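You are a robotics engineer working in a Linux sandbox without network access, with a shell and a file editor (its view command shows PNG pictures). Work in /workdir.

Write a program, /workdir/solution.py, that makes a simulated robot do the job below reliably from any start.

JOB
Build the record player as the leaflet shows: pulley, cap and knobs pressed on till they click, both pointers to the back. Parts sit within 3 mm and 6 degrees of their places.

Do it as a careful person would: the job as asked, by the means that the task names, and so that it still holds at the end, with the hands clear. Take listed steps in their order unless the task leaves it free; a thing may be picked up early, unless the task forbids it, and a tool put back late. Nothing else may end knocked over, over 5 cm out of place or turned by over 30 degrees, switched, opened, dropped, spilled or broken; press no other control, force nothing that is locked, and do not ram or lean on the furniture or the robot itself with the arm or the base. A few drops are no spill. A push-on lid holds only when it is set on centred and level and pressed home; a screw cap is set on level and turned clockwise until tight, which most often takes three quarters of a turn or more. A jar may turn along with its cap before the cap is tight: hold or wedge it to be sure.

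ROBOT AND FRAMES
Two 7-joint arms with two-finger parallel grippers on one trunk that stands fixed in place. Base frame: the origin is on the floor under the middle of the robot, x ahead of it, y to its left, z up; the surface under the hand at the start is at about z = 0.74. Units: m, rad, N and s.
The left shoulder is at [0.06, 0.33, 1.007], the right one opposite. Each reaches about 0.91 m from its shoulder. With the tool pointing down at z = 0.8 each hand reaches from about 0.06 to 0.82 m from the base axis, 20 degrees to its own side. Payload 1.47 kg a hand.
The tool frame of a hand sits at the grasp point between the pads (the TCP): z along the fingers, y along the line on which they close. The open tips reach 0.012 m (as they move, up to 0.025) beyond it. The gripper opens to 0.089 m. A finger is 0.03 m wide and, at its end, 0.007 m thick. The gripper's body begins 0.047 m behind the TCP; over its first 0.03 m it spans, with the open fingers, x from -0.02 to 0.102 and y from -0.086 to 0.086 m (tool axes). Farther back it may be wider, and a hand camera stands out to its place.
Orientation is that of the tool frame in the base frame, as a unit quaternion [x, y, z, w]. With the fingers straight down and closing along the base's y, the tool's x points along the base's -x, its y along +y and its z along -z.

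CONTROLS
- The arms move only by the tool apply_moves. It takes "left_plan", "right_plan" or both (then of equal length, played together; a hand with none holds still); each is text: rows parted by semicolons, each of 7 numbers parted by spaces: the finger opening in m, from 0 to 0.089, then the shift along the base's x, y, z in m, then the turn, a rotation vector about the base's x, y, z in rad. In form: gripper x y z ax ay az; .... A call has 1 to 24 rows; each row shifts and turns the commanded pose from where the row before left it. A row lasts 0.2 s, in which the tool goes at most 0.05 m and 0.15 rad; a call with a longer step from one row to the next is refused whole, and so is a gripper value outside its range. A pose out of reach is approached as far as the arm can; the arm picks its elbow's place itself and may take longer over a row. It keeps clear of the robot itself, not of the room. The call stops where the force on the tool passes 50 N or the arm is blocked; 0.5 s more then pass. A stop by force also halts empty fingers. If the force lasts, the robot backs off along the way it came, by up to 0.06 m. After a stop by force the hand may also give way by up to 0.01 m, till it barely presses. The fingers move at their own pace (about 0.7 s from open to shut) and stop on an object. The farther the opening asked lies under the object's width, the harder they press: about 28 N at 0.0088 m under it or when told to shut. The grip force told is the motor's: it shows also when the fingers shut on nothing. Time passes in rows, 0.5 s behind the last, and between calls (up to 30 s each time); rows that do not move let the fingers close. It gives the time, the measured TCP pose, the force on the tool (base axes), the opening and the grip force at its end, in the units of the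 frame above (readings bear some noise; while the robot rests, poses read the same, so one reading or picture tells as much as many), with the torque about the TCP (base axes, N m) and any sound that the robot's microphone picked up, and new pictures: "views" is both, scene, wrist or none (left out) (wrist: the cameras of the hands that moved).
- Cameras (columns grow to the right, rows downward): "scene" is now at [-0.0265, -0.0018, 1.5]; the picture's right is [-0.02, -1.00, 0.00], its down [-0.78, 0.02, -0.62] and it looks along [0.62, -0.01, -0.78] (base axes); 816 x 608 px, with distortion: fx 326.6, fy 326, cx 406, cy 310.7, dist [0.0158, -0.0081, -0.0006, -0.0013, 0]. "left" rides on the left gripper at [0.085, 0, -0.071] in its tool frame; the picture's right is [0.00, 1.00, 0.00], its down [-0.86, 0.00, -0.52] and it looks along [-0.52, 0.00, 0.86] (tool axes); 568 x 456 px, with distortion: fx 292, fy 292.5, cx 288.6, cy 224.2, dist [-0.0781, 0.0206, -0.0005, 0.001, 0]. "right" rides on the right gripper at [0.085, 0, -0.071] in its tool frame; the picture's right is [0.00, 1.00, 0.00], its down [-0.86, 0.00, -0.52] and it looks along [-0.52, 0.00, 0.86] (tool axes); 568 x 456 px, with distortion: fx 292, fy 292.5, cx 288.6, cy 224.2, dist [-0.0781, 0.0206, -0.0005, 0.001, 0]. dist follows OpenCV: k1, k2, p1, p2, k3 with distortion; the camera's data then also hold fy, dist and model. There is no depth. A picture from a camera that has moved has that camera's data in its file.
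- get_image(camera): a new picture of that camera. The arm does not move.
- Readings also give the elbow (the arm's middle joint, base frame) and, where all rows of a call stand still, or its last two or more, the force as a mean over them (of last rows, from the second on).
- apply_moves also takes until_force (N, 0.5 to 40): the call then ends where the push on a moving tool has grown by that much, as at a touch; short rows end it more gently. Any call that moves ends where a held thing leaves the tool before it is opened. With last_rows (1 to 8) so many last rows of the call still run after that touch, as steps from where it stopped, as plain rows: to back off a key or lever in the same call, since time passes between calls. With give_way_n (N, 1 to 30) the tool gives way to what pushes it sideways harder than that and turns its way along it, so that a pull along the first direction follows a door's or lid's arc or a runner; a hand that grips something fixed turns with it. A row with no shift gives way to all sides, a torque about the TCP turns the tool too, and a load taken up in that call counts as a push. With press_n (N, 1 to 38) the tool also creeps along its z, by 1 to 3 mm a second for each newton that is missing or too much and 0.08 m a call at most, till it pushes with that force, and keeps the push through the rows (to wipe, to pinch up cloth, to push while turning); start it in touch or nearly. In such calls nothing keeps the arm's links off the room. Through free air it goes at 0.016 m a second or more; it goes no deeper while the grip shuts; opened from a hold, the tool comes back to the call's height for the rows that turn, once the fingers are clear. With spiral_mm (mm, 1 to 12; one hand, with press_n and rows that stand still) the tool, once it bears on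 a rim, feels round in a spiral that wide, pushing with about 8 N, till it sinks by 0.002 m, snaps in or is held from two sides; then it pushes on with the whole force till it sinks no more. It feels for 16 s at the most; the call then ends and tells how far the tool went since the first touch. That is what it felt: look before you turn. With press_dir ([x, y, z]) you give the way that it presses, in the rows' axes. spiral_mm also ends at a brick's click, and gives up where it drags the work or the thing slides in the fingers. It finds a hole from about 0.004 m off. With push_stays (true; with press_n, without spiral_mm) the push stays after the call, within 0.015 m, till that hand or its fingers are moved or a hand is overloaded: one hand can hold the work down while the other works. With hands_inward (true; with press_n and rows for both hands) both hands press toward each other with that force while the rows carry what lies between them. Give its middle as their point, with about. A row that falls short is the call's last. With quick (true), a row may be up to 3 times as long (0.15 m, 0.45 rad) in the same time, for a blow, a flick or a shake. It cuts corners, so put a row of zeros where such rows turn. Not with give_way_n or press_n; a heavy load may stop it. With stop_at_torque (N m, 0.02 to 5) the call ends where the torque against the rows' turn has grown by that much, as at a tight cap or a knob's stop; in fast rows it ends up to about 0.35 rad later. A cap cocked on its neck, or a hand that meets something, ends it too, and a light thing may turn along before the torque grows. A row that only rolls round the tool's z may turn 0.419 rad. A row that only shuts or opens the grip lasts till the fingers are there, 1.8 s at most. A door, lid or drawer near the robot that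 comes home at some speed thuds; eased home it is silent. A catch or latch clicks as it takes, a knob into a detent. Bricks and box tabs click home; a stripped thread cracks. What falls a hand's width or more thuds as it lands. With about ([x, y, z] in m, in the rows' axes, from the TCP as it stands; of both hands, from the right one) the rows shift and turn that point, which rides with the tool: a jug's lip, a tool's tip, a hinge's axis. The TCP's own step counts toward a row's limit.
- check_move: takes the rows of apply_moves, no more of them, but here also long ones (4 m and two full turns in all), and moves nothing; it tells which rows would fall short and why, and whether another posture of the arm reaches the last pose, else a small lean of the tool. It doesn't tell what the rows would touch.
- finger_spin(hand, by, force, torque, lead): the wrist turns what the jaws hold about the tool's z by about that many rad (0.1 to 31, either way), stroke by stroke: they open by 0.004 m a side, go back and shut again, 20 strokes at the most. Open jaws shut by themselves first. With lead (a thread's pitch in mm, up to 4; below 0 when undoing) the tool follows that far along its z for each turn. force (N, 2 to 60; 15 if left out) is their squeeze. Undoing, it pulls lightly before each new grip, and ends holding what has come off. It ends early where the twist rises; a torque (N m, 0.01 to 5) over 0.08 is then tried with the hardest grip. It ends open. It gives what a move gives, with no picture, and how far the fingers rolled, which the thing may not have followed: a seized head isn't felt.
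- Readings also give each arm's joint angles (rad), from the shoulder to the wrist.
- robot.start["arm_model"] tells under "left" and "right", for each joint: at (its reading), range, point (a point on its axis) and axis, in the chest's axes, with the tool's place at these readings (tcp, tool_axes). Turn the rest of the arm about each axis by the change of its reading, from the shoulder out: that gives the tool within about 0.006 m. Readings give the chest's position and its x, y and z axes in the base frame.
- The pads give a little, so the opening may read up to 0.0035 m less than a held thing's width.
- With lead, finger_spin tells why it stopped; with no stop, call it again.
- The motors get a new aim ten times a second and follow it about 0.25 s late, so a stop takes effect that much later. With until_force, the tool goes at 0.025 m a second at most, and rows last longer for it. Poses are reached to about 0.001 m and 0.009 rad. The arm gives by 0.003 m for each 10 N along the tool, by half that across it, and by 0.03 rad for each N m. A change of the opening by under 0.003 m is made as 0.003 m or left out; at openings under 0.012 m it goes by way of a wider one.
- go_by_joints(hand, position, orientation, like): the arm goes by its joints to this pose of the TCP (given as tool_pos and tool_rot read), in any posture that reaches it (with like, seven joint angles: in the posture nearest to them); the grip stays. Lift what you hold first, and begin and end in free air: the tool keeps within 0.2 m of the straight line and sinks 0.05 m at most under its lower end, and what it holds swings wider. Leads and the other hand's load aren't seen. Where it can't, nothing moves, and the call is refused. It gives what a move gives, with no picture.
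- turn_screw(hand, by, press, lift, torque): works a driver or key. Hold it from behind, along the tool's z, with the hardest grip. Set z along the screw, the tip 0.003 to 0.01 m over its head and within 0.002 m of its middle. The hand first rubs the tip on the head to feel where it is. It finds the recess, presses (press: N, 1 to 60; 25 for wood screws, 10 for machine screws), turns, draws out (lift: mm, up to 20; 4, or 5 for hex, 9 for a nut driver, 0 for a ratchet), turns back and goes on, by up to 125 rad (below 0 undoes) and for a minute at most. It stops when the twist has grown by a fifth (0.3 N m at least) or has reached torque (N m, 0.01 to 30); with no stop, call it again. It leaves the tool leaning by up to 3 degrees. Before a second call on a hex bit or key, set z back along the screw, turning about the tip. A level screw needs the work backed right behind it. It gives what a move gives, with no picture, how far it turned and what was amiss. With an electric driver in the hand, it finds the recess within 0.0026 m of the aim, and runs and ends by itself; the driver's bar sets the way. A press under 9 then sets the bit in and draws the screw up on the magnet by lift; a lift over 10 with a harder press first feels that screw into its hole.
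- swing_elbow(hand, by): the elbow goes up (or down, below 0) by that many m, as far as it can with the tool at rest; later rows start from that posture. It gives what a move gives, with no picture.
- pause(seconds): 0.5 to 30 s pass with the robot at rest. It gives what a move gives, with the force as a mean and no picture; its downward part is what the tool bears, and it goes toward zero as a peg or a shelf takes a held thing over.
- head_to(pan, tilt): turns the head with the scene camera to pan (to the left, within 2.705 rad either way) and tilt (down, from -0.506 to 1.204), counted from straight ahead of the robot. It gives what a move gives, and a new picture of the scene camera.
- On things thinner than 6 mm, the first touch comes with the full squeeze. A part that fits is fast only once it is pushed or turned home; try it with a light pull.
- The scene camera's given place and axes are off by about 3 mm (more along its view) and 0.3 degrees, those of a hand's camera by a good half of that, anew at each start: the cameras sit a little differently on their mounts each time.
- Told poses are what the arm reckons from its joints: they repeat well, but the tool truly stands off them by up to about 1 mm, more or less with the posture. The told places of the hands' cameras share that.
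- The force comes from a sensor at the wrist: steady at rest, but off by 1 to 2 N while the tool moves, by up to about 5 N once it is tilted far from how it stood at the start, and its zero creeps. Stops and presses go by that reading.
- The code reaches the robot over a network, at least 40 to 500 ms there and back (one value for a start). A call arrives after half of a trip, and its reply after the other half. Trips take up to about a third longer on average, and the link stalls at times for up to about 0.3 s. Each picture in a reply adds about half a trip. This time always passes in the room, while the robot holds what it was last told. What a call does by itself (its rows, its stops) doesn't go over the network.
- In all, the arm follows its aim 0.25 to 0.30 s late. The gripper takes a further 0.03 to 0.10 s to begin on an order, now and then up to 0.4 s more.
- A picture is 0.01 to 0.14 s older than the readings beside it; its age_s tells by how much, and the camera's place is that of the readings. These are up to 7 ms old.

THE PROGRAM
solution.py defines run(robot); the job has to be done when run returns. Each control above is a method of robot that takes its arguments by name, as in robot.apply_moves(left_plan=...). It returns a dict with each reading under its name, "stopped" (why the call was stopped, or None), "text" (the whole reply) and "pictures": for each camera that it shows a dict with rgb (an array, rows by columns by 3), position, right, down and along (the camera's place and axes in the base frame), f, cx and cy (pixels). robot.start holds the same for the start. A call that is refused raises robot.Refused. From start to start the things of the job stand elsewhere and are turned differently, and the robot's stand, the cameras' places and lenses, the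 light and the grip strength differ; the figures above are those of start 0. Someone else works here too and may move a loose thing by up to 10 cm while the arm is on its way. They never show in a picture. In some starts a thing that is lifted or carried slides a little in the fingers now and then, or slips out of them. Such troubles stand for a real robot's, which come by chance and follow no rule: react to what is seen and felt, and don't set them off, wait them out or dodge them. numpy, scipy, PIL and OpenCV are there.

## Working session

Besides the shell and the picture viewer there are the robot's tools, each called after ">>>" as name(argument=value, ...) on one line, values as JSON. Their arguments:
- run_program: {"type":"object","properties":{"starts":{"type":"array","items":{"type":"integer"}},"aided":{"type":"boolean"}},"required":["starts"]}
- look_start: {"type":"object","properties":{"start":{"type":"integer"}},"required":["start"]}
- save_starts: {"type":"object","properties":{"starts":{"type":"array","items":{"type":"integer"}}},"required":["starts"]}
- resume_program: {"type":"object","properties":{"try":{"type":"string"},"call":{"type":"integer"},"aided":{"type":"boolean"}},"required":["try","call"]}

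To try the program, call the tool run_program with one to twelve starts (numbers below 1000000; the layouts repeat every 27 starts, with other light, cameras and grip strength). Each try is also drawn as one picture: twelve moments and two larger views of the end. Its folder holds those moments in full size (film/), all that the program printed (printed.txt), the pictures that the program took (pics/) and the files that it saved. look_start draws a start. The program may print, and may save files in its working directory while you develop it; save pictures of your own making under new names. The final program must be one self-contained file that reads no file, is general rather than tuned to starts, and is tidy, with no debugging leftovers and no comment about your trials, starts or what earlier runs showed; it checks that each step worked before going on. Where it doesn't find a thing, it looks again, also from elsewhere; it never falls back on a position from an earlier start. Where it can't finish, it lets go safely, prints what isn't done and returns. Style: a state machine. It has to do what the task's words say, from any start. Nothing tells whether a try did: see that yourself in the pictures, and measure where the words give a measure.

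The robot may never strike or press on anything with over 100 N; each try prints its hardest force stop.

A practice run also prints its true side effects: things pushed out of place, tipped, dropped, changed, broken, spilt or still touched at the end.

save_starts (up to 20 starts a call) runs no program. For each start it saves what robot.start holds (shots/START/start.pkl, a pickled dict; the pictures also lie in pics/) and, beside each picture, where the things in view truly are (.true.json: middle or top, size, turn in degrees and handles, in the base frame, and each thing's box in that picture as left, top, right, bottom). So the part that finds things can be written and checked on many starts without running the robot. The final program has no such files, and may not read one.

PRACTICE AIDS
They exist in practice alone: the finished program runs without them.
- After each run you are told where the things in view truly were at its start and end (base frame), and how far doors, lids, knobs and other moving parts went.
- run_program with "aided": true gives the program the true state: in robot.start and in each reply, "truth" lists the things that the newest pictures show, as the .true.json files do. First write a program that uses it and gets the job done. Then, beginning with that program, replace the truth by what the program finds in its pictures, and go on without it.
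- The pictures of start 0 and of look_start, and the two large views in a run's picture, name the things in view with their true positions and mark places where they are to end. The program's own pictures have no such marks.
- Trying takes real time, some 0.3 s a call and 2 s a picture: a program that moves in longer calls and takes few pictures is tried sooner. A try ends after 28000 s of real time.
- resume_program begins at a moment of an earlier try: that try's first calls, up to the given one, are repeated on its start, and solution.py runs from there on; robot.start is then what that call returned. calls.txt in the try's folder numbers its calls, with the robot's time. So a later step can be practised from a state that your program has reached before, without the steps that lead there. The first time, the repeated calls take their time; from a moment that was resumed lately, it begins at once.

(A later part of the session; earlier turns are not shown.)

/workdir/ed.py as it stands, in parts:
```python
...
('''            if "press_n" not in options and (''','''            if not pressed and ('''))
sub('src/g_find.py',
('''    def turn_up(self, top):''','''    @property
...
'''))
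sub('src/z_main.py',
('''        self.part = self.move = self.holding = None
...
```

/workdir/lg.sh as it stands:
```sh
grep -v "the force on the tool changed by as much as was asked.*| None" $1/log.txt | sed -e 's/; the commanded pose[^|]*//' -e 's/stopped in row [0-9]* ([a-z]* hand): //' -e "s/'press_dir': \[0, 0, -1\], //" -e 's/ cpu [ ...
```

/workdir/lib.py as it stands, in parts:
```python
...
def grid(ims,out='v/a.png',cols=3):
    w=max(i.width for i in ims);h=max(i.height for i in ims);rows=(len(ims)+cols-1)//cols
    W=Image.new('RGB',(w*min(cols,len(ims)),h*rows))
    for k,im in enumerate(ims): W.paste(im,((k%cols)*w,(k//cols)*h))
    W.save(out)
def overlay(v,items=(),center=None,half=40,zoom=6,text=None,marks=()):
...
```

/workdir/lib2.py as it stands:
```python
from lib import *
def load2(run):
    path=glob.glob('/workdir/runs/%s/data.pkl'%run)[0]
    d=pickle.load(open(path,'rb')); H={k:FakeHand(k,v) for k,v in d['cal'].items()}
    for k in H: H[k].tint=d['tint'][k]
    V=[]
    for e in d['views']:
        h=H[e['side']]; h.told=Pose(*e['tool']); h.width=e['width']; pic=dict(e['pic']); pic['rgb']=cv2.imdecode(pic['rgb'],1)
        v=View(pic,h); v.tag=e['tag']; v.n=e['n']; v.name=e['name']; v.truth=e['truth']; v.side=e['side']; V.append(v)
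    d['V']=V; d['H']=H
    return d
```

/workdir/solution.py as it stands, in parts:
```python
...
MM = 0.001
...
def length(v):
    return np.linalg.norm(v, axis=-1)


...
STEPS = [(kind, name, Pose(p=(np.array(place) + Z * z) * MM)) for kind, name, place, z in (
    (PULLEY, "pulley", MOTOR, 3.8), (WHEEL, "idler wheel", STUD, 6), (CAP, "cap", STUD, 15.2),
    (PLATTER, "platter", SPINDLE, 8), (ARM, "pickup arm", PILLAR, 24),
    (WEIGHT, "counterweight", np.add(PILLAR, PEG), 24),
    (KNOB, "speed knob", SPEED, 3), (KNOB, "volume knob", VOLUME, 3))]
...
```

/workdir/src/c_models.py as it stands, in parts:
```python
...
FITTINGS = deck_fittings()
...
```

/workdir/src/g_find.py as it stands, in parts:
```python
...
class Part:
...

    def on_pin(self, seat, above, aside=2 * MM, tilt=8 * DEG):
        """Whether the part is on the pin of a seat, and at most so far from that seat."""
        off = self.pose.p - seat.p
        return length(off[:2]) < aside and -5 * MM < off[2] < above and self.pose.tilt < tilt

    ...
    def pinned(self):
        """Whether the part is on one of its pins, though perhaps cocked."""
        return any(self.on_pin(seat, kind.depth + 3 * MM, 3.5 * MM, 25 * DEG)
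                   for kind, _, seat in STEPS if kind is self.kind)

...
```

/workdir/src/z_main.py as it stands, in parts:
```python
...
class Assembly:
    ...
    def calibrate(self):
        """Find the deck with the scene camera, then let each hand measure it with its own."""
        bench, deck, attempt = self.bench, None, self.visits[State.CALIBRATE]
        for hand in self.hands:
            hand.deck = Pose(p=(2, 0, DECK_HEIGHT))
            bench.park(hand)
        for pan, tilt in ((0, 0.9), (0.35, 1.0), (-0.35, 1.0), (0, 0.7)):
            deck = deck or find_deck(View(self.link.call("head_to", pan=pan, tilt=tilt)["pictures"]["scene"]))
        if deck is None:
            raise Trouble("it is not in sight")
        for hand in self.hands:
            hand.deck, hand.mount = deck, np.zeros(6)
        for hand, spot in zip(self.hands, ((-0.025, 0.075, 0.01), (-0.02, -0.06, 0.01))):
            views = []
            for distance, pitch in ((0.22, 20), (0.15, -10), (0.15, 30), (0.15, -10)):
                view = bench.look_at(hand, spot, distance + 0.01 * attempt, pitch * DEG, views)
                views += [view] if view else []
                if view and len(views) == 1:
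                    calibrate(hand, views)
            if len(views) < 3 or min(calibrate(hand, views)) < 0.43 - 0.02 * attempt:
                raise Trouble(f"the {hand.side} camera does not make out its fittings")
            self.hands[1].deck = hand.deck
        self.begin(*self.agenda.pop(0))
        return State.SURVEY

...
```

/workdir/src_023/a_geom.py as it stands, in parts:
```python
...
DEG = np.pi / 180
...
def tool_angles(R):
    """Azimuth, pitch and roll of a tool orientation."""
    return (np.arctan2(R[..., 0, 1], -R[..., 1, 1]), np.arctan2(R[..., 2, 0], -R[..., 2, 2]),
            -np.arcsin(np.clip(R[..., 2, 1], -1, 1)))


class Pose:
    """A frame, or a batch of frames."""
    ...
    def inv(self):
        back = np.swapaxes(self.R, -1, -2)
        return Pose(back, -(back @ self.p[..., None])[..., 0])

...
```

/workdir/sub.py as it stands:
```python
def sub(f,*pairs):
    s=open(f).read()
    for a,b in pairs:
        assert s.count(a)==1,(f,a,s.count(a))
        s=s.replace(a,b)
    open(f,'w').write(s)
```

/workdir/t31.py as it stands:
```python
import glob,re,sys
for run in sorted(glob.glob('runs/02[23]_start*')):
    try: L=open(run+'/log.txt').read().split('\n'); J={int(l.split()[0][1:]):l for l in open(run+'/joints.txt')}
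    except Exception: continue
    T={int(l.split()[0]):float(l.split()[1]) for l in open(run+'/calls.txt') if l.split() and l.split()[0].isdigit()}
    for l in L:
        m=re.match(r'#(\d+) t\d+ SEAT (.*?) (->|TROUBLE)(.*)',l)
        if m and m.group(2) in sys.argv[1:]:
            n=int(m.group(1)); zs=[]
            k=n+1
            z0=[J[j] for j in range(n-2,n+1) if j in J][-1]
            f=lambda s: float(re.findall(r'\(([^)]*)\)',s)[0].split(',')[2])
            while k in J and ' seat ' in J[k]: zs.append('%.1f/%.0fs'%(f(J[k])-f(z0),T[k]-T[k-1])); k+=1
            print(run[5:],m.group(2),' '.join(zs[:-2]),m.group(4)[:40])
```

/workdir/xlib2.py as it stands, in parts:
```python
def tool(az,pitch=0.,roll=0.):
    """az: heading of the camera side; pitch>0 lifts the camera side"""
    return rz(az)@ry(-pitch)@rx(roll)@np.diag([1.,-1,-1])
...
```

```bash
cd /workdir; for r in runs/026_start*; do echo $r snaps $(grep -c "snap" $r/log.txt) presses $(grep -c " PRESS .* ->" $r/log.txt) spirals $(grep -c spiral $r/log.txt) blocked $(grep -c blocked $r/log.txt); done; bash lg.sh runs/026_start150 240 | grep -B3 "does not suit" | cut -c1-240 | head -24; bash lg.sh runs/026_start160 200 | grep -v check: | awk '/LOCATE idler/{f=1} /LOCATE cap/{f=0} f'; sed -i 's/02\[23\]/026/' t31.py; python3 t31.py pulley cap "speed knob" platter "pickup arm" "idler wheel" counterweight | awk '{ if ($0 ~ /s .*s .*s /) print }' | cut -c5-150 | sed 's/CHECK//; s/cpu.*//'
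```

```text
runs/026_start149 snaps 4 presses 4 spirals 0 blocked 0
runs/026_start150 snaps 4 presses 3 spirals 0 blocked 0
runs/026_start152 snaps 4 presses 4 spirals 0 blocked 0
runs/026_start156 snaps 4 presses 3 spirals 0 blocked 0
runs/026_start158 snaps 4 presses 3 spirals 0 blocked 0
runs/026_start159 snaps 4 presses 4 spirals 0 blocked 0
runs/026_start160 snaps 4 presses 4 spirals 1 blocked 0
runs/026_start161 snaps 4 presses 4 spirals 0 blocked 0
#106 t187 LOCATE idler wheel -> PLAN at (-76.8,-430.6,-71.0) tilt 0.0 yaw -165.8 merit 209 share 0.92 true-off (0.4,-0.0,-1.2) tilt 0 yaw 150.0
#116 t202 PLAN idler wheel -> PICK right SEAT w43 take (12.9,0.0,0.0) put (42.9,-0.0,0.0) at (-24.0,84.7,6.0) lean 0 cost 5.8 grasp (6.0,0.0,-2.2)
      #125 check: right hand would fall short: row 16, 17, 18 (row 16: joint 1 at its end (1 is at the shoulder); short by 0.007 m and 0.0 rad; another posture of the a
#120 t208 PICK idler wheel TROUBLE the arm's posture does not suit the move
--
#126 t215 LOCATE idler wheel -> PLAN at (-76.0,-430.0,-71.0) tilt 0.0 yaw -85.6 merit 208 share 0.91 true-off (-0.3,-0.6,-1.2) tilt 0 yaw 150.0
#134 t224 PLAN idler wheel -> PICK right SEAT w43 take (-55.9,0.0,-0.0) put (-15.9,-0.0,-0.0) at (-24.0,84.7,6.0) lean 0 cost 6.5 grasp (0.0,0.0,-2.2)
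      #143 check: right hand would fall short: row 17, 18, 19 (row 17: joint 1 at its end (1 is at the shoulder); short by 0.013 m and 0.017 rad; another posture of the
#138 t230 PICK idler wheel TROUBLE the arm's posture does not suit the move
--
#198 t302 LOCATE cap -> PLAN at (38.0,-289.0,-60.0) tilt 0.0 yaw 172.3 merit 46 share 0.66 true-off (0.1,-0.1,0.0) tilt 0 yaw 110.0
#208 t320 PLAN cap -> PICK right SEAT w14 take (9.1,-0.0,0.0) put (49.1,0.0,0.0) at (-24.0,84.7,15.2) lean 0 cost 7.9 grasp (-0.0,-0.0,-2.9)
      #217 check: right hand would fall short: row 13, 14, 15 (row 13: joint 1 at its end (1 is at the shoulder); short by 0.028 m and 0.052 rad; another posture of the
#212 t328 PICK cap TROUBLE the arm's posture does not suit the move
--
#218 t336 LOCATE cap -> PLAN at (38.2,-289.2,-60.0) tilt 0.0 yaw -159.8 merit 39 share 0.61 true-off (-0.1,0.1,0.0) tilt 0 yaw 110.0
#228 t353 PLAN cap -> PICK right SEAT w14 take (77.4,0.0,0.0) put (-22.6,0.0,0.0) at (-24.0,84.7,15.2) lean 0 cost 8.7 grasp (-0.0,-0.0,-2.9)
      #237 check: right hand would fall short: row 14, 15, 16, 17 (row 14: joint 1 at its end (1 is at the shoulder); short by 0.015 m and 0.052 rad; another posture of
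#232 t361 PICK cap TROUBLE the arm's posture does not suit the move
--
#238 t370 LOCATE cap -> PLAN at (37.9,-288.9,-60.0) tilt 0.0 yaw -16.7 merit 42 share 0.63 true-off (0.1,-0.2,0.0) tilt 0 yaw 110.0
#248 t386 PLAN cap -> PICK right SEAT w14 take (-60.6,0.0,0.0) put (119.4,0.0,0.0) at (-24.0,84.7,15.2) lean 0 cost 8.7 grasp (-0.0,-0.0,-2.9)
      #257 check: right hand would fall short: row 18, 19, 20, 21, 22, 23, 24 (row 18: joint 1 at its end (1 is at the shoulder); short by 0.019 m and 0.157 rad; anothe
#252 t394 PICK cap TROUBLE the arm's posture does not suit the move
#130 t204 LOCATE idler wheel -> PLAN at (108.9,-216.2,-60.0) tilt 0.0 yaw -127.8 merit 157 share 0.77 true-off (2.0,-0.9,-0.8) tilt 0 yaw -49.0
#138 t218 PLAN idler wheel -> PICK right SEAT w43 take (-52.5,20.0,0.0) put (37.5,20.0,0.0) at (-24.0,84.7,6.0) lean 0 cost 10.1 grasp (-12.3,-0.0,-1.4)
#140 t218 PICK idler wheel -> CARRY width 42.9 hover share 0.86 shift (-0.2,-0.3,0.0)
#148 t232 CARRY idler wheel -> SEAT width 42.9 true-off (1.0,-0.1,-1.1) tilt 0 yaw 41.0
      #154 {'press_n': 10, 'spiral_mm': 4} | it sank and bears again, or is held from two sides| None
#151 t237 SEAT idler wheel -> CHECK end (2.7,-0.7,1.5)
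#158 t252 CHECK idler wheel -> LOCATE at (-21.7,84.5,7.3) tilt 0.7 yaw 0.0 merit 158 share 0.83 true-off (2.6,-0.3,-2.1) tilt 0 yaw 41.0
#170 t266 LOCATE idler wheel -> PLAN at (-23.2,84.4,6.6) tilt 0.4 yaw 0.0 merit 169 share 0.86 true-off (0.2,0.9,-1.7) tilt 0 yaw 41.0 cpu 5
#179 t281 PLAN idler wheel -> PICK left SEAT w43 take (21.8,-0.0,-0.0) put (-18.2,-0.4,-0.0) at (-24.0,84.7,6.0) lean 0 cost 2.2 grasp (-0.0,-0.0,-2.4)
#181 t281 PICK idler wheel -> CARRY width 44.0 hover share 0.81 shift (0.2,0.6,-0.0)
#189 t295 CARRY idler wheel -> SEAT width 44.0 true-off (-0.7,0.6,-1.7) tilt 1 yaw 1.0
#192 t298 SEAT idler wheel -> CHECK end (1.3,-0.1,-0.3)
#198 t306 CHECK idler wheel -> LOCATE at (-23.7,84.5,6.9) tilt 0.7 yaw 0.0 merit 194 share 0.88 true-off (-0.2,0.8,-2.0) tilt 0 yaw 0.0
start149 pulley -29.4/3s -33.3/2s -33.2/1s -33.1/1s   end (0.4,-0.0,1.7) 
start149 idler wheel -31.6/3s -34.6/2s -34.6/1s -34.5/1s   end (0.5,0.1,0.2) 
start149 cap -31.4/3s -34.8/2s -34.8/1s -34.6/1s   end (-0.6,-0.3,0.1) 
start149 pickup arm -20.0/2s -26.6/2s -26.9/1s -34.0/2s   end (-0.3,0.1,0.6) 
start149 speed knob -26.2/3s -32.9/2s -32.2/1s -33.7/1s   end (-0.6,-0.5,1.3) 
start150 idler wheel -20.4/2s -34.2/2s -34.2/1s -34.2/1s   end (0.6,0.2,0.9) 
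start150 cap -30.2/3s -35.4/2s -35.6/1s -35.6/1s   end (-0.5,0.1,-1.1) 
start150 pickup arm -32.3/3s -35.8/2s -35.8/1s -35.8/1s   end (0.5,0.4,-0.4) 
start152 pulley -24.5/2s -33.8/2s -33.7/1s -33.6/1s   end (-0.4,-0.4,1.1) 
start152 idler wheel -26.6/2s -35.0/2s -35.0/1s -35.0/1s   end (0.4,0.0,-0.4) 
start152 platter -22.7/2s -35.8/2s -35.8/1s -35.7/1s   end (-0.5,-0.1,-0.4) 
start152 speed knob -25.9/2s -33.5/2s -31.3/1s -33.5/1s   end (-1.0,0.1,1.2) 
start156 pulley -22.4/2s -28.7/2s -26.8/1s -32.3/2s -33.0/2s -32.9/1s -32.8/1s -33.0/2s -33.1/1s -32.9/1s -33.3/2s -33.0/1s   end (-0.3,1.9,2
start156 idler wheel -21.5/2s -35.3/2s -35.3/1s -35.3/1s   end (1.1,-0.4,-0.3) 
start156 pickup arm -19.6/2s -34.0/2s -32.3/1s -33.8/1s   end (-0.5,0.6,1.5) 
start156 speed knob -27.1/3s -34.1/2s -34.0/1s -33.9/1s   end (0.1,-0.3,1.5) 
start158 idler wheel -20.8/2s -34.3/2s -34.3/1s -34.3/1s   end (0.4,0.5,0.7) 
start158 cap -30.7/3s -35.4/2s -35.4/1s -35.4/1s   end (-0.5,-0.8,-0.1) 
start158 speed knob -27.6/2s -33.5/2s -33.5/1s -35.0/1s   end (-0.6,-0.1,0.5) 
start159 pulley -24.2/3s -33.4/2s -33.3/1s -33.3/1s   end (1.0,-0.3,1.5) 
start159 idler wheel -20.7/2s -34.4/2s -33.6/1s -35.1/1s   end (0.5,0.1,0.1) 
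start159 cap -31.7/3s -34.9/2s -34.8/1s -34.7/1s   end (-0.2,-0.2,0.7) 
start159 platter -22.8/2s -35.2/2s -35.2/1s -35.2/1s   end (-0.3,0.2,0.0) 
start159 speed knob -26.9/3s -31.0/2s -31.1/1s -31.9/1s -35.2/2s -35.1/1s -35.0/1s   end (0.1,-0.0,0.4) 
start160 pulley -25.5/2s -34.5/2s -34.4/1s -34.3/1s   end (0.1,0.6,1.1) 
start160 idler wheel -17.4/2s -17.4/2s -33.3/7s -33.1/1s -33.3/1s   end (2.7,-0.7,1.5) 
start160 idler wheel -21.5/2s -35.1/2s -35.1/1s -35.1/1s   end (1.3,-0.1,-0.3) 
start160 pickup arm -25.4/2s -33.4/2s -33.4/1s -33.3/1s   end (0.9,-0.6,1.7) 
start160 speed knob -26.3/2s -31.4/2s -30.6/1s -31.4/1s -34.2/2s -34.2/1s -34.1/1s   end (-0.8,0.5,0.8) 
start161 idler wheel -20.9/2s -35.0/2s -35.0/1s -35.0/1s   end (1.0,-0.5,0.3) 
start161 speed knob -27.2/2s -32.7/2s -32.2/1s -33.0/1s   end (-0.1,0.6,2.1) 
```

```bash
cd /workdir; sed -n 200,275p src/d_view.py; cat t20.py
```

```text
    Gives its pose, the share of its edges that is matched and the number of points in view.
    """
    pose, strayed, slack = start, np.zeros(6), np.zeros((len(views), 3))
    doubt = np.repeat(doubt, 6 // len(doubt))
    for blur in blurs:
        terms = [view.equations(shape, pose.moved(shift), blur) for view, shift in zip(views, slack)]
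        step = solve(terms, [basis] * len(views), doubt, strayed, slack)
        pose, strayed = pose.moved(*(basis @ step).reshape(2, 3)), strayed + step
    worth, count = sum(term[2] for term in terms), sum(term[3] for term in terms)
    return pose, worth / max(count, 1), count


def square(reach, step):
    """Level shifts on a grid."""
    line = np.arange(-round(reach / step), round(reach / step) + 1) * step
    return np.c_[*combinations(line, line, [0.0])]


def align(view, reach, turns):
    """The pose of the deck's fittings that suits one picture best, by a coarse and a fine search."""
    pose, (points, tangents) = Pose(), FITTINGS.outline(view.camera.p)
    for scale in (1, 0.3):
        yaw, farther = combinations(np.multiply(turns, scale), np.arange(-3, 4) * 3 * MM * scale)
        poses = pose @ Pose(yawed(yaw), np.outer(farther, view.camera.axis))
        shifts = square(reach * scale, reach * scale / 16)
        votes, shown = view.vote(poses(points), Pose(poses.R)(tangents), shifts)
        best, shift = np.unravel_index((votes / (shown[:, None] + 1)).argmax(), votes.shape)
        pose = poses[best].moved(shifts[shift])
    return pose


def calibrate(hand, views):
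    """Find where the deck lies for this hand and how its camera is mounted; gives each view's match."""
    if len(views) == 1:
        rough = align(views[0], 24 * MM, np.arange(-2, 3) * 1.5 * DEG)
        hand.deck = hand.deck @ rough.raised(-rough.p[2])
        views[0].place()
    doubt = np.r_[8 * MM, 8 * MM, 0.7 * MM, 3 * DEG, np.repeat([2.5 * MM, 0.25 * DEG], 3)]
    start, slack = hand.deck, np.array([align(view, 12 * MM, [0.0]).p for view in views])
    for blur in (2, 2, 2, 1.5, 1, 1):
        terms, basis = [], []
        for view, shift in zip(views, slack):
            terms.append(view.equations(FITTINGS, Pose(p=shift), blur))
            axes = view.tool.R
            by_mount = np.block([[axes, np.cross(view.camera.p, axes.T).T], [0 * axes, axes]])
            basis.append(np.hstack([np.eye(6)[:, [0, 1, 2, 5]], -by_mount]))
        moved = hand.deck.minus(start)
        step = solve(terms, basis, doubt, np.r_[moved[:2], hand.deck.p[2] - DECK_HEIGHT, moved[5], hand.mount], slack)
        hand.deck, hand.mount = hand.deck @ Pose(yawed(step[3]), step[:3]), hand.mount + step[4:]
        for view in views:
            view.place()
    return [term[2] / max(term[3], 1) * (length(shift) < 2 * MM) for term, shift in zip(terms, slack)]


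def find_deck(view):
    """The red deck's pose in the base frame from a picture of the scene camera, or None."""
    cell = 4 * MM
    x, y = np.meshgrid(np.arange(0.1, 1.1, cell), np.arange(-0.7, 0.7, cell), indexing="ij")
    red, green, blue = np.moveaxis(sample(view.rgb, view.project(np.dstack([x, y, 0 * x + DECK_HEIGHT]))) + 5.0, 2, 0)
    redness = np.log(red * blue ** 0.5 / green ** 1.5)
    redness = np.clip(redness - np.median(redness), 0, 0.8)
    around = np.dstack([*np.mgrid[-52:53, -52:53], np.zeros((105, 105))]) * cell
    best, deck = 0.15, None
    for yaw in np.arange(-45, 45, 3) * DEG:
        outside = (np.abs(around @ yawed(yaw)) - (0.107, 0.137, 1)).max(2)
        inner, outer = (outside < 0) & (outside > -0.04), (outside >= 0) & (outside < 0.02)
        contrast = cv2.filter2D(redness, -1, inner / inner.sum() - outer / outer.sum())
        if contrast.max() > best:
            best, at = contrast.max(), contrast.argmax()
            deck = Pose(yawed(yaw), (x.flat[at], y.flat[at], DECK_HEIGHT))
    return deck
from lib2 import *
for f in sorted(glob.glob('runs/%s*/data.pkl'%sys.argv[1])):
    d=load2(f.split('/')[1]); out=[]
    for k,h in d['H'].items():
        V=[v for v in d['V'] if v.tag=='calibrate' and v.side==k][-4:]
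        T=[v.equations(FITTINGS,Pose(),1) for v in V]
        out.append('%s deck %s yaw %.2f mount %s %s sh %s'%(k[0],(h.deck.p*1e3).round(1),h.deck.yaw/DEG,(h.mount[:3]*1e3).round(1),(h.mount[3:]/DEG).round(2),np.round([t[2]/max(t[3],1) for t in T],2)))
    print(f.split('/')[1][9:],'\n    '.join(out))
```

```bash
cd /workdir; python3 t20.py 026 | sed 's/  */ /g'; cat > t30.py <<'E'
from lib2 import *
d=load2('026_start160')
V=[v for v in d['V'] if v.tag=='calibrate' and v.side=='right'][-4:]+[v for v in d['V'] if v.tag=='check' and v.side=='right'][:2]
grid([overlay(v,[(FITTINGS,Pose())],zoom=1.1,text='%d %s'%(v.n,np.round(np.array(tool_angles(v.tool.R))/DEG))) for v in V])
E
python3 t30.py
```

```text
149 l deck [426.8 224.9 810.9] yaw -0.13 mount [ 0. 0.8 -0.2] [-0.16 0.14 0.18] sh [0.71 0.76 0.77 0.69]
 r deck [427. 224.9 810.6] yaw -0.26 mount [-0.4 0.8 0.6] [-0.22 -0.02 0.24] sh [0.68 0.59 0.68 0.57]
150 l deck [577. 75.6 810.9] yaw 0.02 mount [-0.4 0.2 -0.1] [-0. 0.03 0.01] sh [0.61 0.7 0.63 0.63]
 r deck [577.2 75.2 811.2] yaw -0.24 mount [-0.6 0.2 1.2] [-0.09 -0.16 0.17] sh [0.74 0.66 0.73 0.67]
152 l deck [577.6 175.5 811. ] yaw -0.08 mount [ 0.8 1.2 -2.8] [ 0.1 -0.07 0.02] sh [0.63 0.68 0.66 0.57]
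 r deck [577.5 175.2 811.2] yaw -0.05 mount [-0.2 -1.3 0.7] [-0.11 -0.14 0.12] sh [0.69 0.56 0.67 0.58]
156 l deck [676.3 24.2 810.9] yaw -0.13 mount [ 0.6 -0.8 -0.7] [-0.21 0.12 0.03] sh [0.67 0.66 0.7 0.57]
 r deck [676.9 25.2 811. ] yaw -0.07 mount [ 0.6 -0.9 1.3] [ 0.02 0.16 -0.06] sh [0.69 0.63 0.7 0.63]
158 l deck [477.7 -24.2 811.6] yaw 0.21 mount [-2.5 1.2 2. ] [-0.26 0.2 0.01] sh [0.72 0.74 0.74 0.71]
 r deck [477.2 -25.1 811.1] yaw 0.01 mount [ 1.6 1.6 -0.9] [ 0.01 -0.14 -0.1 ] sh [0.68 0.52 0.65 0.6 ]
159 l deck [576.9 125.7 811. ] yaw 0.22 mount [ 1.1 -1.3 -1.1] [ 0.01 0.08 -0.29] sh [0.75 0.76 0.79 0.69]
 r deck [577.5 125.3 811. ] yaw -0.22 mount [-0.6 -0.6 1.4] [-0.12 0.05 0.29] sh [0.75 0.65 0.72 0.67]
160 l deck [626.8 74.6 811.1] yaw -0.16 mount [-1.8 0.9 2.6] [ 0.02 -0.06 0.1 ] sh [0.67 0.74 0.7 0.6 ]
 r deck [624. 75.9 810.8] yaw 0.56 mount [-0.3 -1. -0.1] [-0.21 -0.02 -0.45] sh [0.59 0.51 0.62 0.54]
161 l deck [627. 25.2 810.8] yaw -0.11 mount [ 1.4 -0.1 -2.8] [-0.05 0.13 0.07] sh [0.72 0.78 0.76 0.67]
 r deck [627.2 25.4 810.7] yaw -0.18 mount [-0.3 0.1 -1.7] [-0.06 -0.11 0.08] sh [0.64 0.56 0.63 0.59]
```

View /workdir/v/a.png

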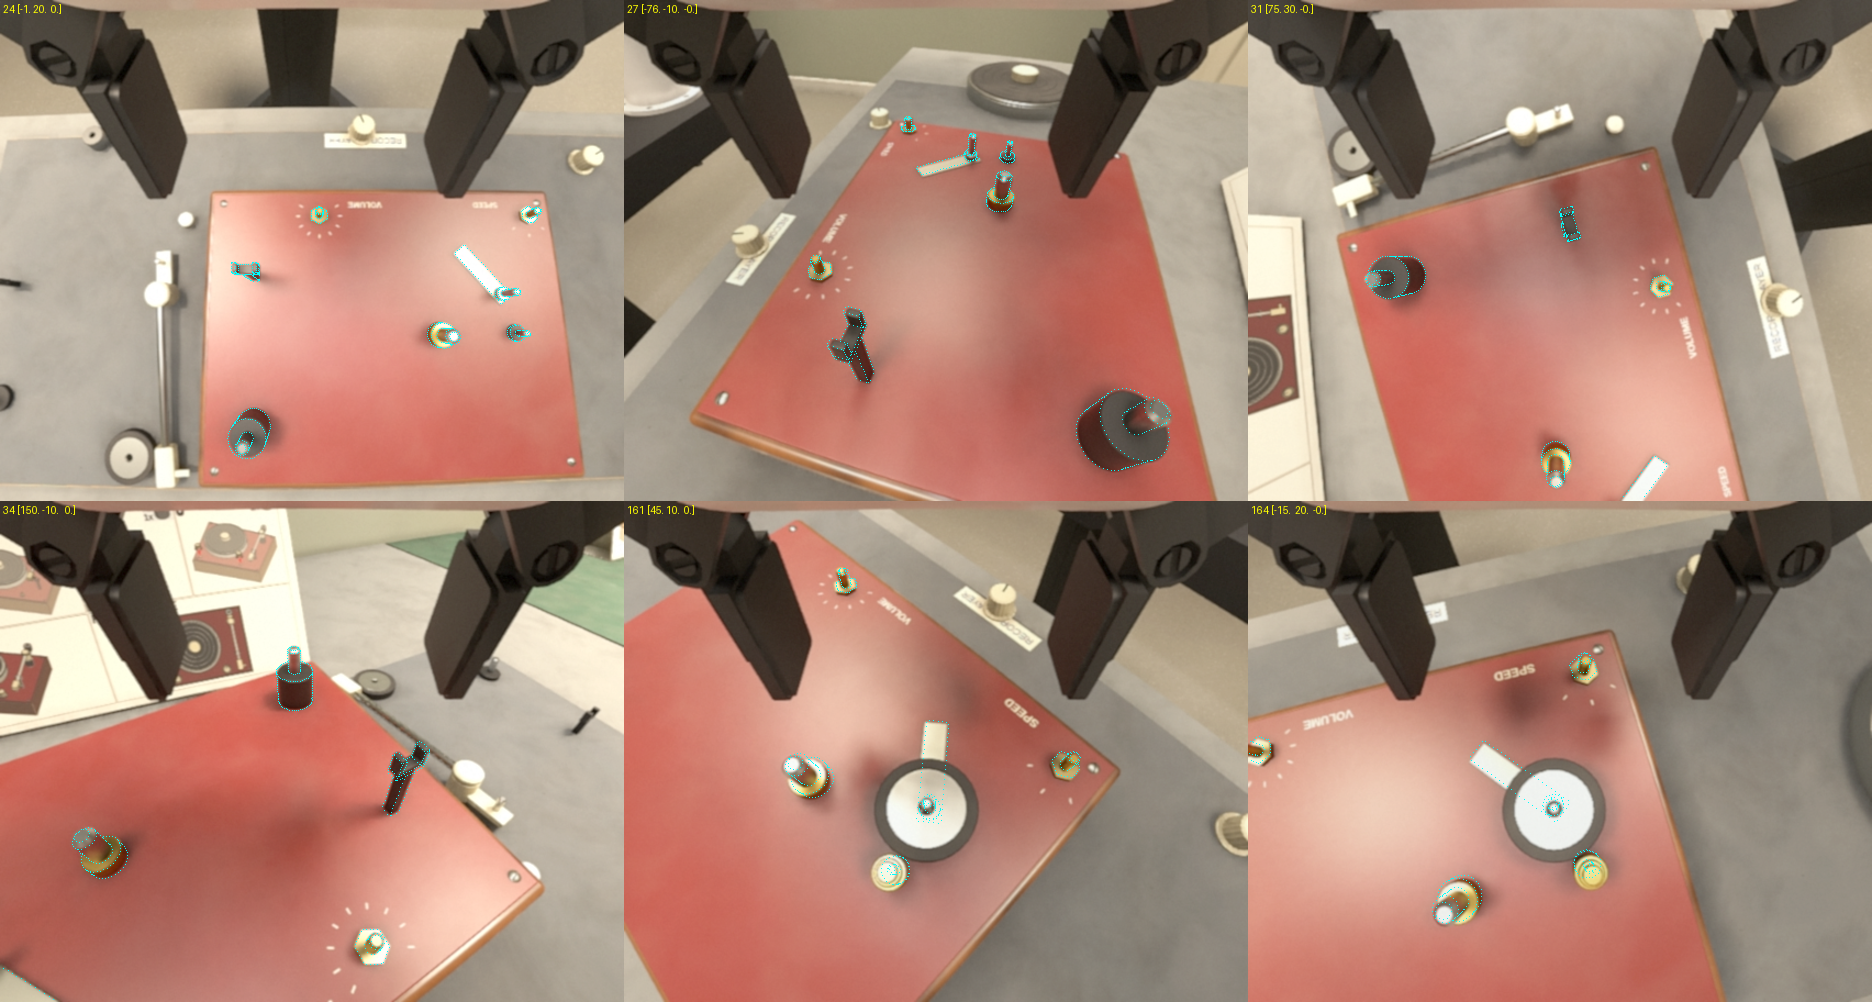

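```bash
cd /workdir; awk '{n=substr($1,2)+0} n>=106 && n<=146' runs/026_start150/joints.txt | grep right | sed 's/elbow.*//' | cut -c1-140; sed -n '/^#116/,/^#126/p' runs/026_start150/log.txt | cut -c1-400
```

```text
#110 locate right (-82.8,-428.8,21.0) (0.1,-9.8,-0.1) q [1.85, -0.76, -1.75, 2.13, -0.8, 1.2, 0.54] 
#113 locate right (-154.5,-735.2,288.6) (0.4,-0.1,0.2) q [1.19, -0.74, -1.33, 1.56, -0.72, 1.74, -0.22] 
#115 locate right (-77.9,-423.3,20.7) (-74.8,-10.1,-0.1) q [1.78, -0.51, -1.85, 2.27, -0.44, 0.84, 1.53] 
#118 plan right (-153.5,-735.6,289.1) (0.4,-0.1,0.2) q [1.19, -0.74, -1.33, 1.55, -0.73, 1.75, -0.22] 
#121 pick right (-153.3,-735.2,289.0) (0.4,-0.2,0.1) q [1.19, -0.74, -1.33, 1.55, -0.73, 1.75, -0.22] 
#122 pick right (-82.1,-431.4,-9.8) (12.8,0.1,-0.2) q [1.74, -0.79, -1.75, 2.3, -1.02, 0.98, 0.43] 
#126 recover right (-82.9,-431.0,25.6) (12.8,0.2,-0.3) q [1.67, -0.76, -1.63, 2.29, -0.93, 1.04, 0.39] 
#128 locate right (-82.0,-431.6,20.2) (14.9,-10.0,0.1) q [1.86, -0.78, -1.74, 2.13, -0.84, 1.24, 0.32] 
#131 locate right (-154.8,-735.4,288.0) (0.0,0.1,0.2) q [1.18, -0.74, -1.33, 1.56, -0.72, 1.74, -0.22] 
#133 locate right (-79.0,-425.5,20.2) (-59.7,-10.2,-0.0) q [1.8, -0.55, -1.85, 2.22, -0.49, 0.92, 1.31] 
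#136 plan right (-153.4,-736.1,288.9) (0.0,0.2,-0.3) q [1.18, -0.74, -1.33, 1.56, -0.73, 1.73, -0.21] 
#139 pick right (-153.4,-736.0,289.0) (0.5,0.1,-0.3) q [1.18, -0.74, -1.33, 1.56, -0.73, 1.74, -0.22] 
#140 pick right (-76.2,-429.8,-10.3) (-56.1,0.0,-0.0) q [1.9, -0.5, -1.95, 2.31, -0.7, 0.76, 1.44] 
#144 recover right (-76.0,-429.9,25.2) (-56.1,0.1,0.1) q [1.77, -0.44, -1.8, 2.3, -0.61, 0.83, 1.37] 
#146 locate right (-154.4,-736.3,289.1) (0.2,-0.2,0.2) q [1.19, -0.74, -1.34, 1.55, -0.73, 1.75, -0.22] 
#116 t202 PLAN idler wheel -> PICK right SEAT w43 take (12.9,0.0,0.0) put (42.9,-0.0,0.0) at (-24.0,84.7,6.0) lean 0 cost 5.8 grasp (6.0,0.0,-2.2) cpu 1
      #125 check: right hand would fall short: row 16, 17, 18 (row 16: joint 1 at its end (1 is at the shoulder); short by 0.007 m and 0.0 rad; another posture of the a
#120 t208 PICK idler wheel TROUBLE the arm's posture does not suit the move
#125 t213 RECOVER idler wheel -> LOCATE  cpu 0
#126 t215 LOCATE idler wheel -> PLAN at (-76.0,-430.0,-71.0) tilt 0.0 yaw -85.6 merit 208 share 0.91 true-off (-0.3,-0.6,-1.2) tilt 0 yaw 150.0 cpu 2
```

```bash
cd /workdir; python3 - <<'E'
from sub import sub
sub('src/g_find.py',
('''above, aside=2 * MM, tilt=8 * DEG):
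        """Whether the part is on the pin of a seat, and at most so far from that seat."""''','''above, tilt=8 * DEG):
        """Whether the part is on the pin of a seat, at most so far above that seat and so far from upright."""'''),
("length(off[:2]) < aside","length(off[:2]) < 3.5 * MM"),
('''        return any(self.on_pin(seat, kind.depth + 3 * MM, 3.5 * MM, 25 * DEG)
                   for kind, _, seat in STEPS if kind is self.kind)''','''        return any(self.on_pin(seat, kind.depth + 3 * MM, 25 * DEG) for kind, _, seat in STEPS if kind is self.kind)'''))
sub('src/z_main.py',
('''        for hand, spot in zip(self.hands, ((-0.025, 0.075, 0.01), (-0.02, -0.06, 0.01))):
            views = []
            for distance, pitch in ((0.22, 20), (0.15, -10), (0.15, 30), (0.15, -10)):
''','''        ends = (-0.025, 0.075, 0.01), (-0.02, -0.06, 0.01)
        for hand, (near, far) in zip(self.hands, (ends, ends[::-1])):
            views = []
            for spot, distance, pitch in ((near, 0.22, 20), (near, 0.15, -10), (near, 0.15, 30), (near, 0.15, -10),
                                          (far, 0.15, 10)):
'''),
('''pitch * DEG, views)
                views += [view] if view else []
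                if view and len''','''pitch * DEG, views * (spot is near))
                views += [view] if view else []
                if view and len'''))
sub('dev_log.py',("DROP=0","DROP=1"))
E
sed -i 's/\[-4:\]/[-5:]/' t20.py; cat src/*.py dev_log.py > solution.py; python3 -c "import solution"
```

```text
(no output)
```

>>> run_program(starts=[162,163,164,165,166,167], aided=true)

```text
start 162: the program ran to its end; ended at 1322 s after 1043 calls; force stops 0; side effects: player knob0 on the floor; picture: runs/027_start162/film.png
truly, at the start (base frame, m): idler wheel middle [0.417, -0.118, 0.752], turned -177.0 degrees; platter middle [0.674, 0.316, 0.77], turned 45.0 degrees; pickup arm middle [0.583, -0.359, 0.757], turned -49.0 degrees; counterweight middle [0.707, -0.384, 0.747], turned 171.0 degrees; motor pulley middle [0.442, 0.131, 0.757], turned 86.0 degrees; idler cap middle [0.471, 0.07, 0.756], turned 110.0 degrees; pointer knob middle [0.436, -0.024, 0.76], turned -15.0 degrees; pointer knob middle [0.472, 0.24, 0.76], turned -86.0 degrees; record player plinth middle [0.627, 0.025, 0.804], turned -90.0 degrees; grey job board middle [0.597, 0.025, 0.759], turned -90.0 degrees
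truly, at the end (base frame, m): platter middle [0.632, 0.06, 0.838], turned 24.0 degrees; pickup arm middle [0.633, -0.08, 0.847], turned -90.0 degrees; counterweight middle [0.722, -0.075, 0.852], turned 145.0 degrees; pointer knob middle [0.045, 0.362, 0.011], turned -106.0 degrees; pointer knob middle [0.541, 0.141, 0.823], turned -89.0 degrees
pulley: carrying failed: DEV DROP
idler wheel: carrying failed: DEV DROP
cap: the fingers closed to 5 mm, which does not fit the cap
platter: carrying failed: DEV DROP
pickup arm: carrying failed: DEV DROP
pickup arm: carrying failed: stopped in row 6 (right hand): the held thing left the tool; the commanded pose is now the measured one
counterweight: carrying failed: stopped in row 3 (right hand): the held thing left the tool; the commanded pose is now the measured one
counterweight: carrying failed: DEV DROP
counterweight: carrying failed: stopped in row 11 (right hand): the held thing left the tool; the commanded pose is now the measured one
speed knob: carrying failed: DEV DROP
volume knob: carrying failed: DEV DROP
Not done: volume knob

start 163: the program ran to its end; ended at 765 s after 454 calls; force stops 0; side effects: none; picture: runs/027_start163/film.png
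truly, at the start (base frame, m): idler wheel middle [0.716, -0.057, 0.755], turned 148.0 degrees; platter middle [0.685, 0.451, 0.77], turned -67.0 degrees; pickup arm middle [0.452, -0.078, 0.761], turned -159.0 degrees; counterweight middle [0.542, -0.144, 0.758], turned -31.0 degrees; motor pulley middle [0.751, -0.314, 0.746], turned 32.0 degrees; idler cap middle [0.703, -0.154, 0.756], turned 162.0 degrees; pointer knob middle [0.547, 0.462, 0.76], turned 166.0 degrees; pointer knob middle [0.414, 0.286, 0.753], turned 103.0 degrees; record player plinth middle [0.627, 0.125, 0.804], turned -90.0 degrees; grey job board middle [0.597, 0.125, 0.759], turned -90.0 degrees
truly, at the end (base frame, m): idler wheel middle [0.627, 0.148, 0.831], turned 133.0 degrees; platter middle [0.685, 0.451, 0.77], turned -67.0 degrees; pickup arm middle [0.452, -0.078, 0.761], turned -159.0 degrees; counterweight middle [0.542, -0.144, 0.758], turned -31.0 degrees; motor pulley middle [0.632, 0.218, 0.824], turned 37.0 degrees; idler cap middle [0.703, -0.154, 0.756], turned 162.0 degrees; pointer knob middle [0.547, 0.462, 0.76], turned 166.0 degrees; pointer knob middle [0.414, 0.286, 0.753], turned 103.0 degrees; valve carton middle [0.662, -0.808, 0.752], turned -10.0 degrees
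pulley: carrying failed: DEV DROP
idler wheel: carrying failed: DEV DROP
Not done: idler wheel, cap, platter, pickup arm, counterweight, speed knob, volume knob

start 164: the program ran to its end; ended at 999 s after 558 calls; force stops 0; side effects: none; picture: runs/027_start164/film.png
truly, at the start (base frame, m): idler wheel middle [0.772, -0.148, 0.755], turned 116.0 degrees; platter middle [0.77, 0.317, 0.77], turned 93.0 degrees; pickup arm middle [0.678, -0.307, 0.754], turned -171.0 degrees; counterweight middle [0.747, -0.298, 0.758], turned 83.0 degrees; motor pulley middle [0.456, -0.072, 0.746], turned 40.0 degrees; idler cap middle [0.66, -0.174, 0.756], turned 179.0 degrees; pointer knob middle [0.496, 0.083, 0.76], turned 134.0 degrees; pointer knob middle [0.458, 0.176, 0.751], turned -96.0 degrees; record player plinth middle [0.677, 0.075, 0.804], turned -90.0 degrees; grey job board middle [0.647, 0.075, 0.759], turned -90.0 degrees
truly, at the end (base frame, m): idler wheel middle [0.653, 0.16, 0.821], turned 116.0 degrees; platter middle [0.724, 0.195, 0.832], turned 89.0 degrees; pickup arm middle [0.678, -0.307, 0.754], turned -171.0 degrees; counterweight middle [0.747, -0.298, 0.758], turned 83.0 degrees; pointer knob middle [0.496, 0.083, 0.76], turned 134.0 degrees; pointer knob middle [0.458, 0.176, 0.751], turned -96.0 degrees
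pulley: carrying failed: DEV DROP
idler wheel: carrying failed: DEV DROP
cap: carrying failed: DEV DROP
platter: carrying failed: DEV DROP
Not done: platter, pickup arm, counterweight, speed knob, volume knob

start 165: the program ran to its end; ended at 1030 s after 702 calls; force stops 0; side effects: none; picture: runs/027_start165/film.png
truly, at the start (base frame, m): idler wheel middle [0.528, -0.1, 0.755], turned -5.0 degrees; platter middle [0.699, 0.383, 0.77], turned -81.0 degrees; pickup arm middle [0.594, -0.301, 0.761], turned -179.0 degrees; counterweight middle [0.721, -0.4, 0.747], turned 65.0 degrees; motor pulley middle [0.493, -0.154, 0.757], turned -61.0 degrees; idler cap middle [0.67, -0.431, 0.745], turned 133.0 degrees; pointer knob middle [0.689, 0.222, 0.76], turned 60.0 degrees; pointer knob middle [0.542, 0.217, 0.76], turned 25.0 degrees; record player plinth middle [0.677, 0.025, 0.804], turned -90.0 degrees; grey job board middle [0.647, 0.025, 0.759], turned -90.0 degrees
truly, at the end (base frame, m): platter middle [0.682, 0.06, 0.838], turned -105.0 degrees; pickup arm middle [0.683, -0.08, 0.847], turned -90.0 degrees; counterweight middle [0.772, -0.075, 0.852], turned 72.0 degrees; pointer knob middle [0.591, 0.141, 0.823], turned -90.0 degrees; pointer knob middle [0.591, -0.027, 0.823], turned -90.0 degrees
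pulley: carrying failed: DEV DROP
idler wheel: carrying failed: DEV DROP
cap: carrying failed: DEV DROP
platter: carrying failed: DEV DROP
pickup arm: carrying failed: DEV DROP
counterweight: carrying failed: DEV DROP
The record player is built.

start 166: the program ran to its end; ended at 1053 s after 645 calls; force stops 0; side effects: none; picture: runs/027_start166/film.png
truly, at the start (base frame, m): idler wheel middle [0.435, -0.225, 0.755], turned -110.0 degrees; platter middle [0.581, 0.314, 0.77], turned -151.0 degrees; pickup arm middle [0.703, -0.357, 0.761], turned -80.0 degrees; counterweight middle [0.679, -0.296, 0.758], turned -130.0 degrees; motor pulley middle [0.511, -0.472, 0.746], turned 20.0 degrees; idler cap middle [0.686, -0.331, 0.756], turned -7.0 degrees; pointer knob middle [0.437, 0.217, 0.76], turned 166.0 degrees; pointer knob middle [0.479, 0.018, 0.76], turned 128.0 degrees; record player plinth middle [0.627, -0.025, 0.804], turned -90.0 degrees; grey job board middle [0.597, -0.025, 0.759], turned -90.0 degrees
truly, at the end (base frame, m): idler wheel middle [0.603, 0.06, 0.821], turned -109.0 degrees; platter middle [0.605, 0.138, 0.816], turned -166.0 degrees; pickup arm middle [0.703, -0.357, 0.761], turned -80.0 degrees; counterweight middle [0.679, -0.296, 0.758], turned -130.0 degrees; idler cap middle [0.603, 0.06, 0.831], turned 121.0 degrees; pointer knob middle [0.437, 0.217, 0.76], turned 166.0 degrees; pointer knob middle [0.479, 0.018, 0.76], turned 128.0 degrees
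pulley: carrying failed: DEV DROP
idler wheel: carrying failed: DEV DROP
cap: carrying failed: stopped in row 18 (right hand): the held thing left the tool; the commanded pose is now the measured one
cap: carrying failed: DEV DROP
platter: carrying failed: DEV DROP
Not done: platter, pickup arm, counterweight, speed knob, volume knob

start 167: the program ran to its end; ended at 1003 s after 550 calls; force stops 0; side effects: none; picture: runs/027_start167/film.png
truly, at the start (base frame, m): idler wheel middle [0.689, -0.288, 0.755], turned -63.0 degrees; platter middle [0.66, 0.313, 0.77], turned -152.0 degrees; pickup arm middle [0.76, -0.285, 0.764], turned -86.0 degrees; counterweight middle [0.766, -0.192, 0.758], turned -123.0 degrees; motor pulley middle [0.522, 0.092, 0.757], turned -21.0 degrees; idler cap middle [0.499, -0.246, 0.756], turned -66.0 degrees; pointer knob middle [0.482, 0.241, 0.76], turned 137.0 degrees; pointer knob middle [0.455, 0.006, 0.749], turned -107.0 degrees; record player plinth middle [0.677, -0.025, 0.804], turned -90.0 degrees; grey job board middle [0.647, -0.025, 0.759], turned -90.0 degrees
truly, at the end (base frame, m): idler wheel middle [0.653, 0.06, 0.821], turned -33.0 degrees; platter middle [0.671, 0.184, 0.801], turned -174.0 degrees; pickup arm middle [0.662, -0.179, 0.802], turned -8.0 degrees; counterweight middle [0.766, -0.192, 0.758], turned -123.0 degrees; idler cap middle [0.653, 0.06, 0.831], turned 34.0 degrees; pointer knob middle [0.482, 0.241, 0.76], turned 137.0 degrees; pointer knob middle [0.455, 0.006, 0.749], turned -107.0 degrees
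pulley: carrying failed: DEV DROP
idler wheel: carrying failed: DEV DROP
cap: carrying failed: DEV DROP
platter: carrying failed: DEV DROP
Not done: platter, pickup arm, counterweight, speed knob, volume knob
```

```bash
cd /workdir; for s in 163 164 166 167; do echo == $s; bash lg.sh runs/027_start$s 210 | grep -v "check:" | tac | sed '/dev drop/q' | tac | head -9; done; python3 - <<'E'
from lib2 import *
ims=[]
for s in (163,164,166,167):
    d=load2('027_start%d'%s)
    n=[int(l.split()[0][1:]) for l in open('runs/027_start%d/log.txt'%s) if 'dev drop' in l][-1]
    V=[v for v in d['V'] if v.n>n]
    ims+=[overlay(v,[],zoom=0.85,text='%d #%d'%(s,v.n)) for v in V[:2]]
    print(s,[(t['name'],np.round(V[0].hand.deck.inv(np.array(t['centre']))*1e3),t['tilt']) for t in V[0].truth if t['name'] in('platter','idler wheel')])
grid(ims,cols=4)
E
```

```text
== 163
      #176 dev drop at (-25.0,84.8,41.2)
#174 t287 CARRY idler wheel TROUBLE carrying failed: DEV DROP
#176 t292 RECOVER idler wheel -> LOCATE 
#179 t295 LOCATE idler wheel -> SURVEY 
#179 t295 SURVEY idler wheel -> LOCATE pla:970(57.3,325.8) pic:127(-149.6,-256.8) kno:108(-80.3,337.0) kno:61(-212.5,160.8) cou:57(-84.6,-268.8) cap:36(76.1,-278.5) cou:14(99.4,130.4) cpu 29
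#223 t337 LOCATE idler wheel -> SURVEY 
#223 t337 SURVEY idler wheel -> LOCATE pla:827(58.1,326.4) pic:153(-149.2,-257.1) kno:93(-80.2,337.4) kno:68(-212.5,161.0) cou:66(-84.4,-268.9) cap:43(76.7,-278.6) cap:13(-51.5,58.0) cpu 40
#267 t407 LOCATE idler wheel -> SURVEY 
#267 t407 SURVEY idler wheel -> LOCATE pla:754(57.3,326.1) pic:161(-149.2,-257.0) kno:109(-80.4,337.2) cou:55(-84.2,-268.6) kno:48(-212.0,161.0) cap:40(76.5,-278.5) cou:13(63.1,314.1) cpu 46
== 164
      #289 dev drop at (16.4,61.1,37.4)
#287 t515 CARRY platter TROUBLE carrying failed: DEV DROP
#289 t520 RECOVER platter -> LOCATE 
#292 t524 LOCATE platter -> SURVEY 
#292 t524 SURVEY platter -> LOCATE pic:227(15.1,-440.9) cou:65(71.0,-373.0) kno:43(-218.9,100.1) kno:26(-181.2,7.6) cpu 32
#336 t577 LOCATE platter -> SURVEY 
#336 t577 SURVEY platter -> LOCATE pic:173(15.2,-440.8) cou:78(71.3,-372.7) kno:50(-219.2,100.2) kno:21(-181.3,7.6) cpu 30
#380 t662 LOCATE platter -> SURVEY 
#380 t662 SURVEY platter -> LOCATE pic:211(14.8,-441.0) cou:83(70.7,-373.1) kno:44(-181.2,7.7) kno:43(-218.9,99.9) cou:15(-228.1,-320.3) cpu 32
== 166
      #366 dev drop at (-0.5,63.7,36.9)
#364 t613 CARRY platter TROUBLE carrying failed: DEV DROP
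#366 t618 RECOVER platter -> LOCATE 
#369 t621 LOCATE platter -> SURVEY 
#369 t621 SURVEY platter -> LOCATE pic:160(134.3,-317.8) kno:89(-190.1,241.9) kno:79(-148.0,42.5) cou:63(52.4,-270.9) cpu 34
#418 t681 LOCATE platter -> SURVEY 
#418 t681 SURVEY platter -> LOCATE pic:155(134.8,-318.0) kno:91(-148.0,42.6) kno:89(-190.0,241.6) cou:76(52.3,-270.6) cpu 32
#462 t758 LOCATE platter -> SURVEY 
#462 t758 SURVEY platter -> LOCATE pic:108(134.7,-317.8) kno:98(-147.9,42.9) kno:88(-190.0,241.9) cou:54(53.0,-271.1) cou:30(-49.6,65.0) cpu 17
== 167
      #279 dev drop at (-3.4,152.2,37.4)
#277 t502 CARRY platter TROUBLE carrying failed: DEV DROP
#279 t506 RECOVER platter -> LOCATE 
#282 t511 LOCATE platter -> SURVEY 
#282 t511 SURVEY platter -> LOCATE kno:95(-221.8,31.1) kno:90(-194.0,266.0) cou:77(89.1,-167.1) cpu 35
#326 t564 LOCATE platter -> SURVEY 
#326 t564 SURVEY platter -> LOCATE kno:91(-194.3,266.8) kno:89(-222.2,31.4) cou:67(89.5,-167.0) kno:15(-23.2,-106.1) cou:13(-20.7,-74.6) cpu 29
#370 t650 LOCATE platter -> SURVEY 
#370 t650 SURVEY platter -> LOCATE kno:97(-221.9,30.5) kno:93(-193.8,265.4) cou:67(89.1,-167.4) kno:17(-22.1,-101.8) cpu 34
163 [('idler wheel', array([ 0., 23., 20.]), 52), ('platter', array([ 58., 326., -41.]), 0)]
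164 [('idler wheel', array([-24.,  85.,  10.]), 0), ('platter', array([ 47., 120.,  21.]), 16)]
166 [('idler wheel', array([-24.,  85.,  10.]), 0), ('platter', array([-22., 163.,   5.]), 36)]
167 [('idler wheel', array([-24.,  85.,  10.]), 0), ('platter', array([ -5., 208., -10.]), 23)]
```

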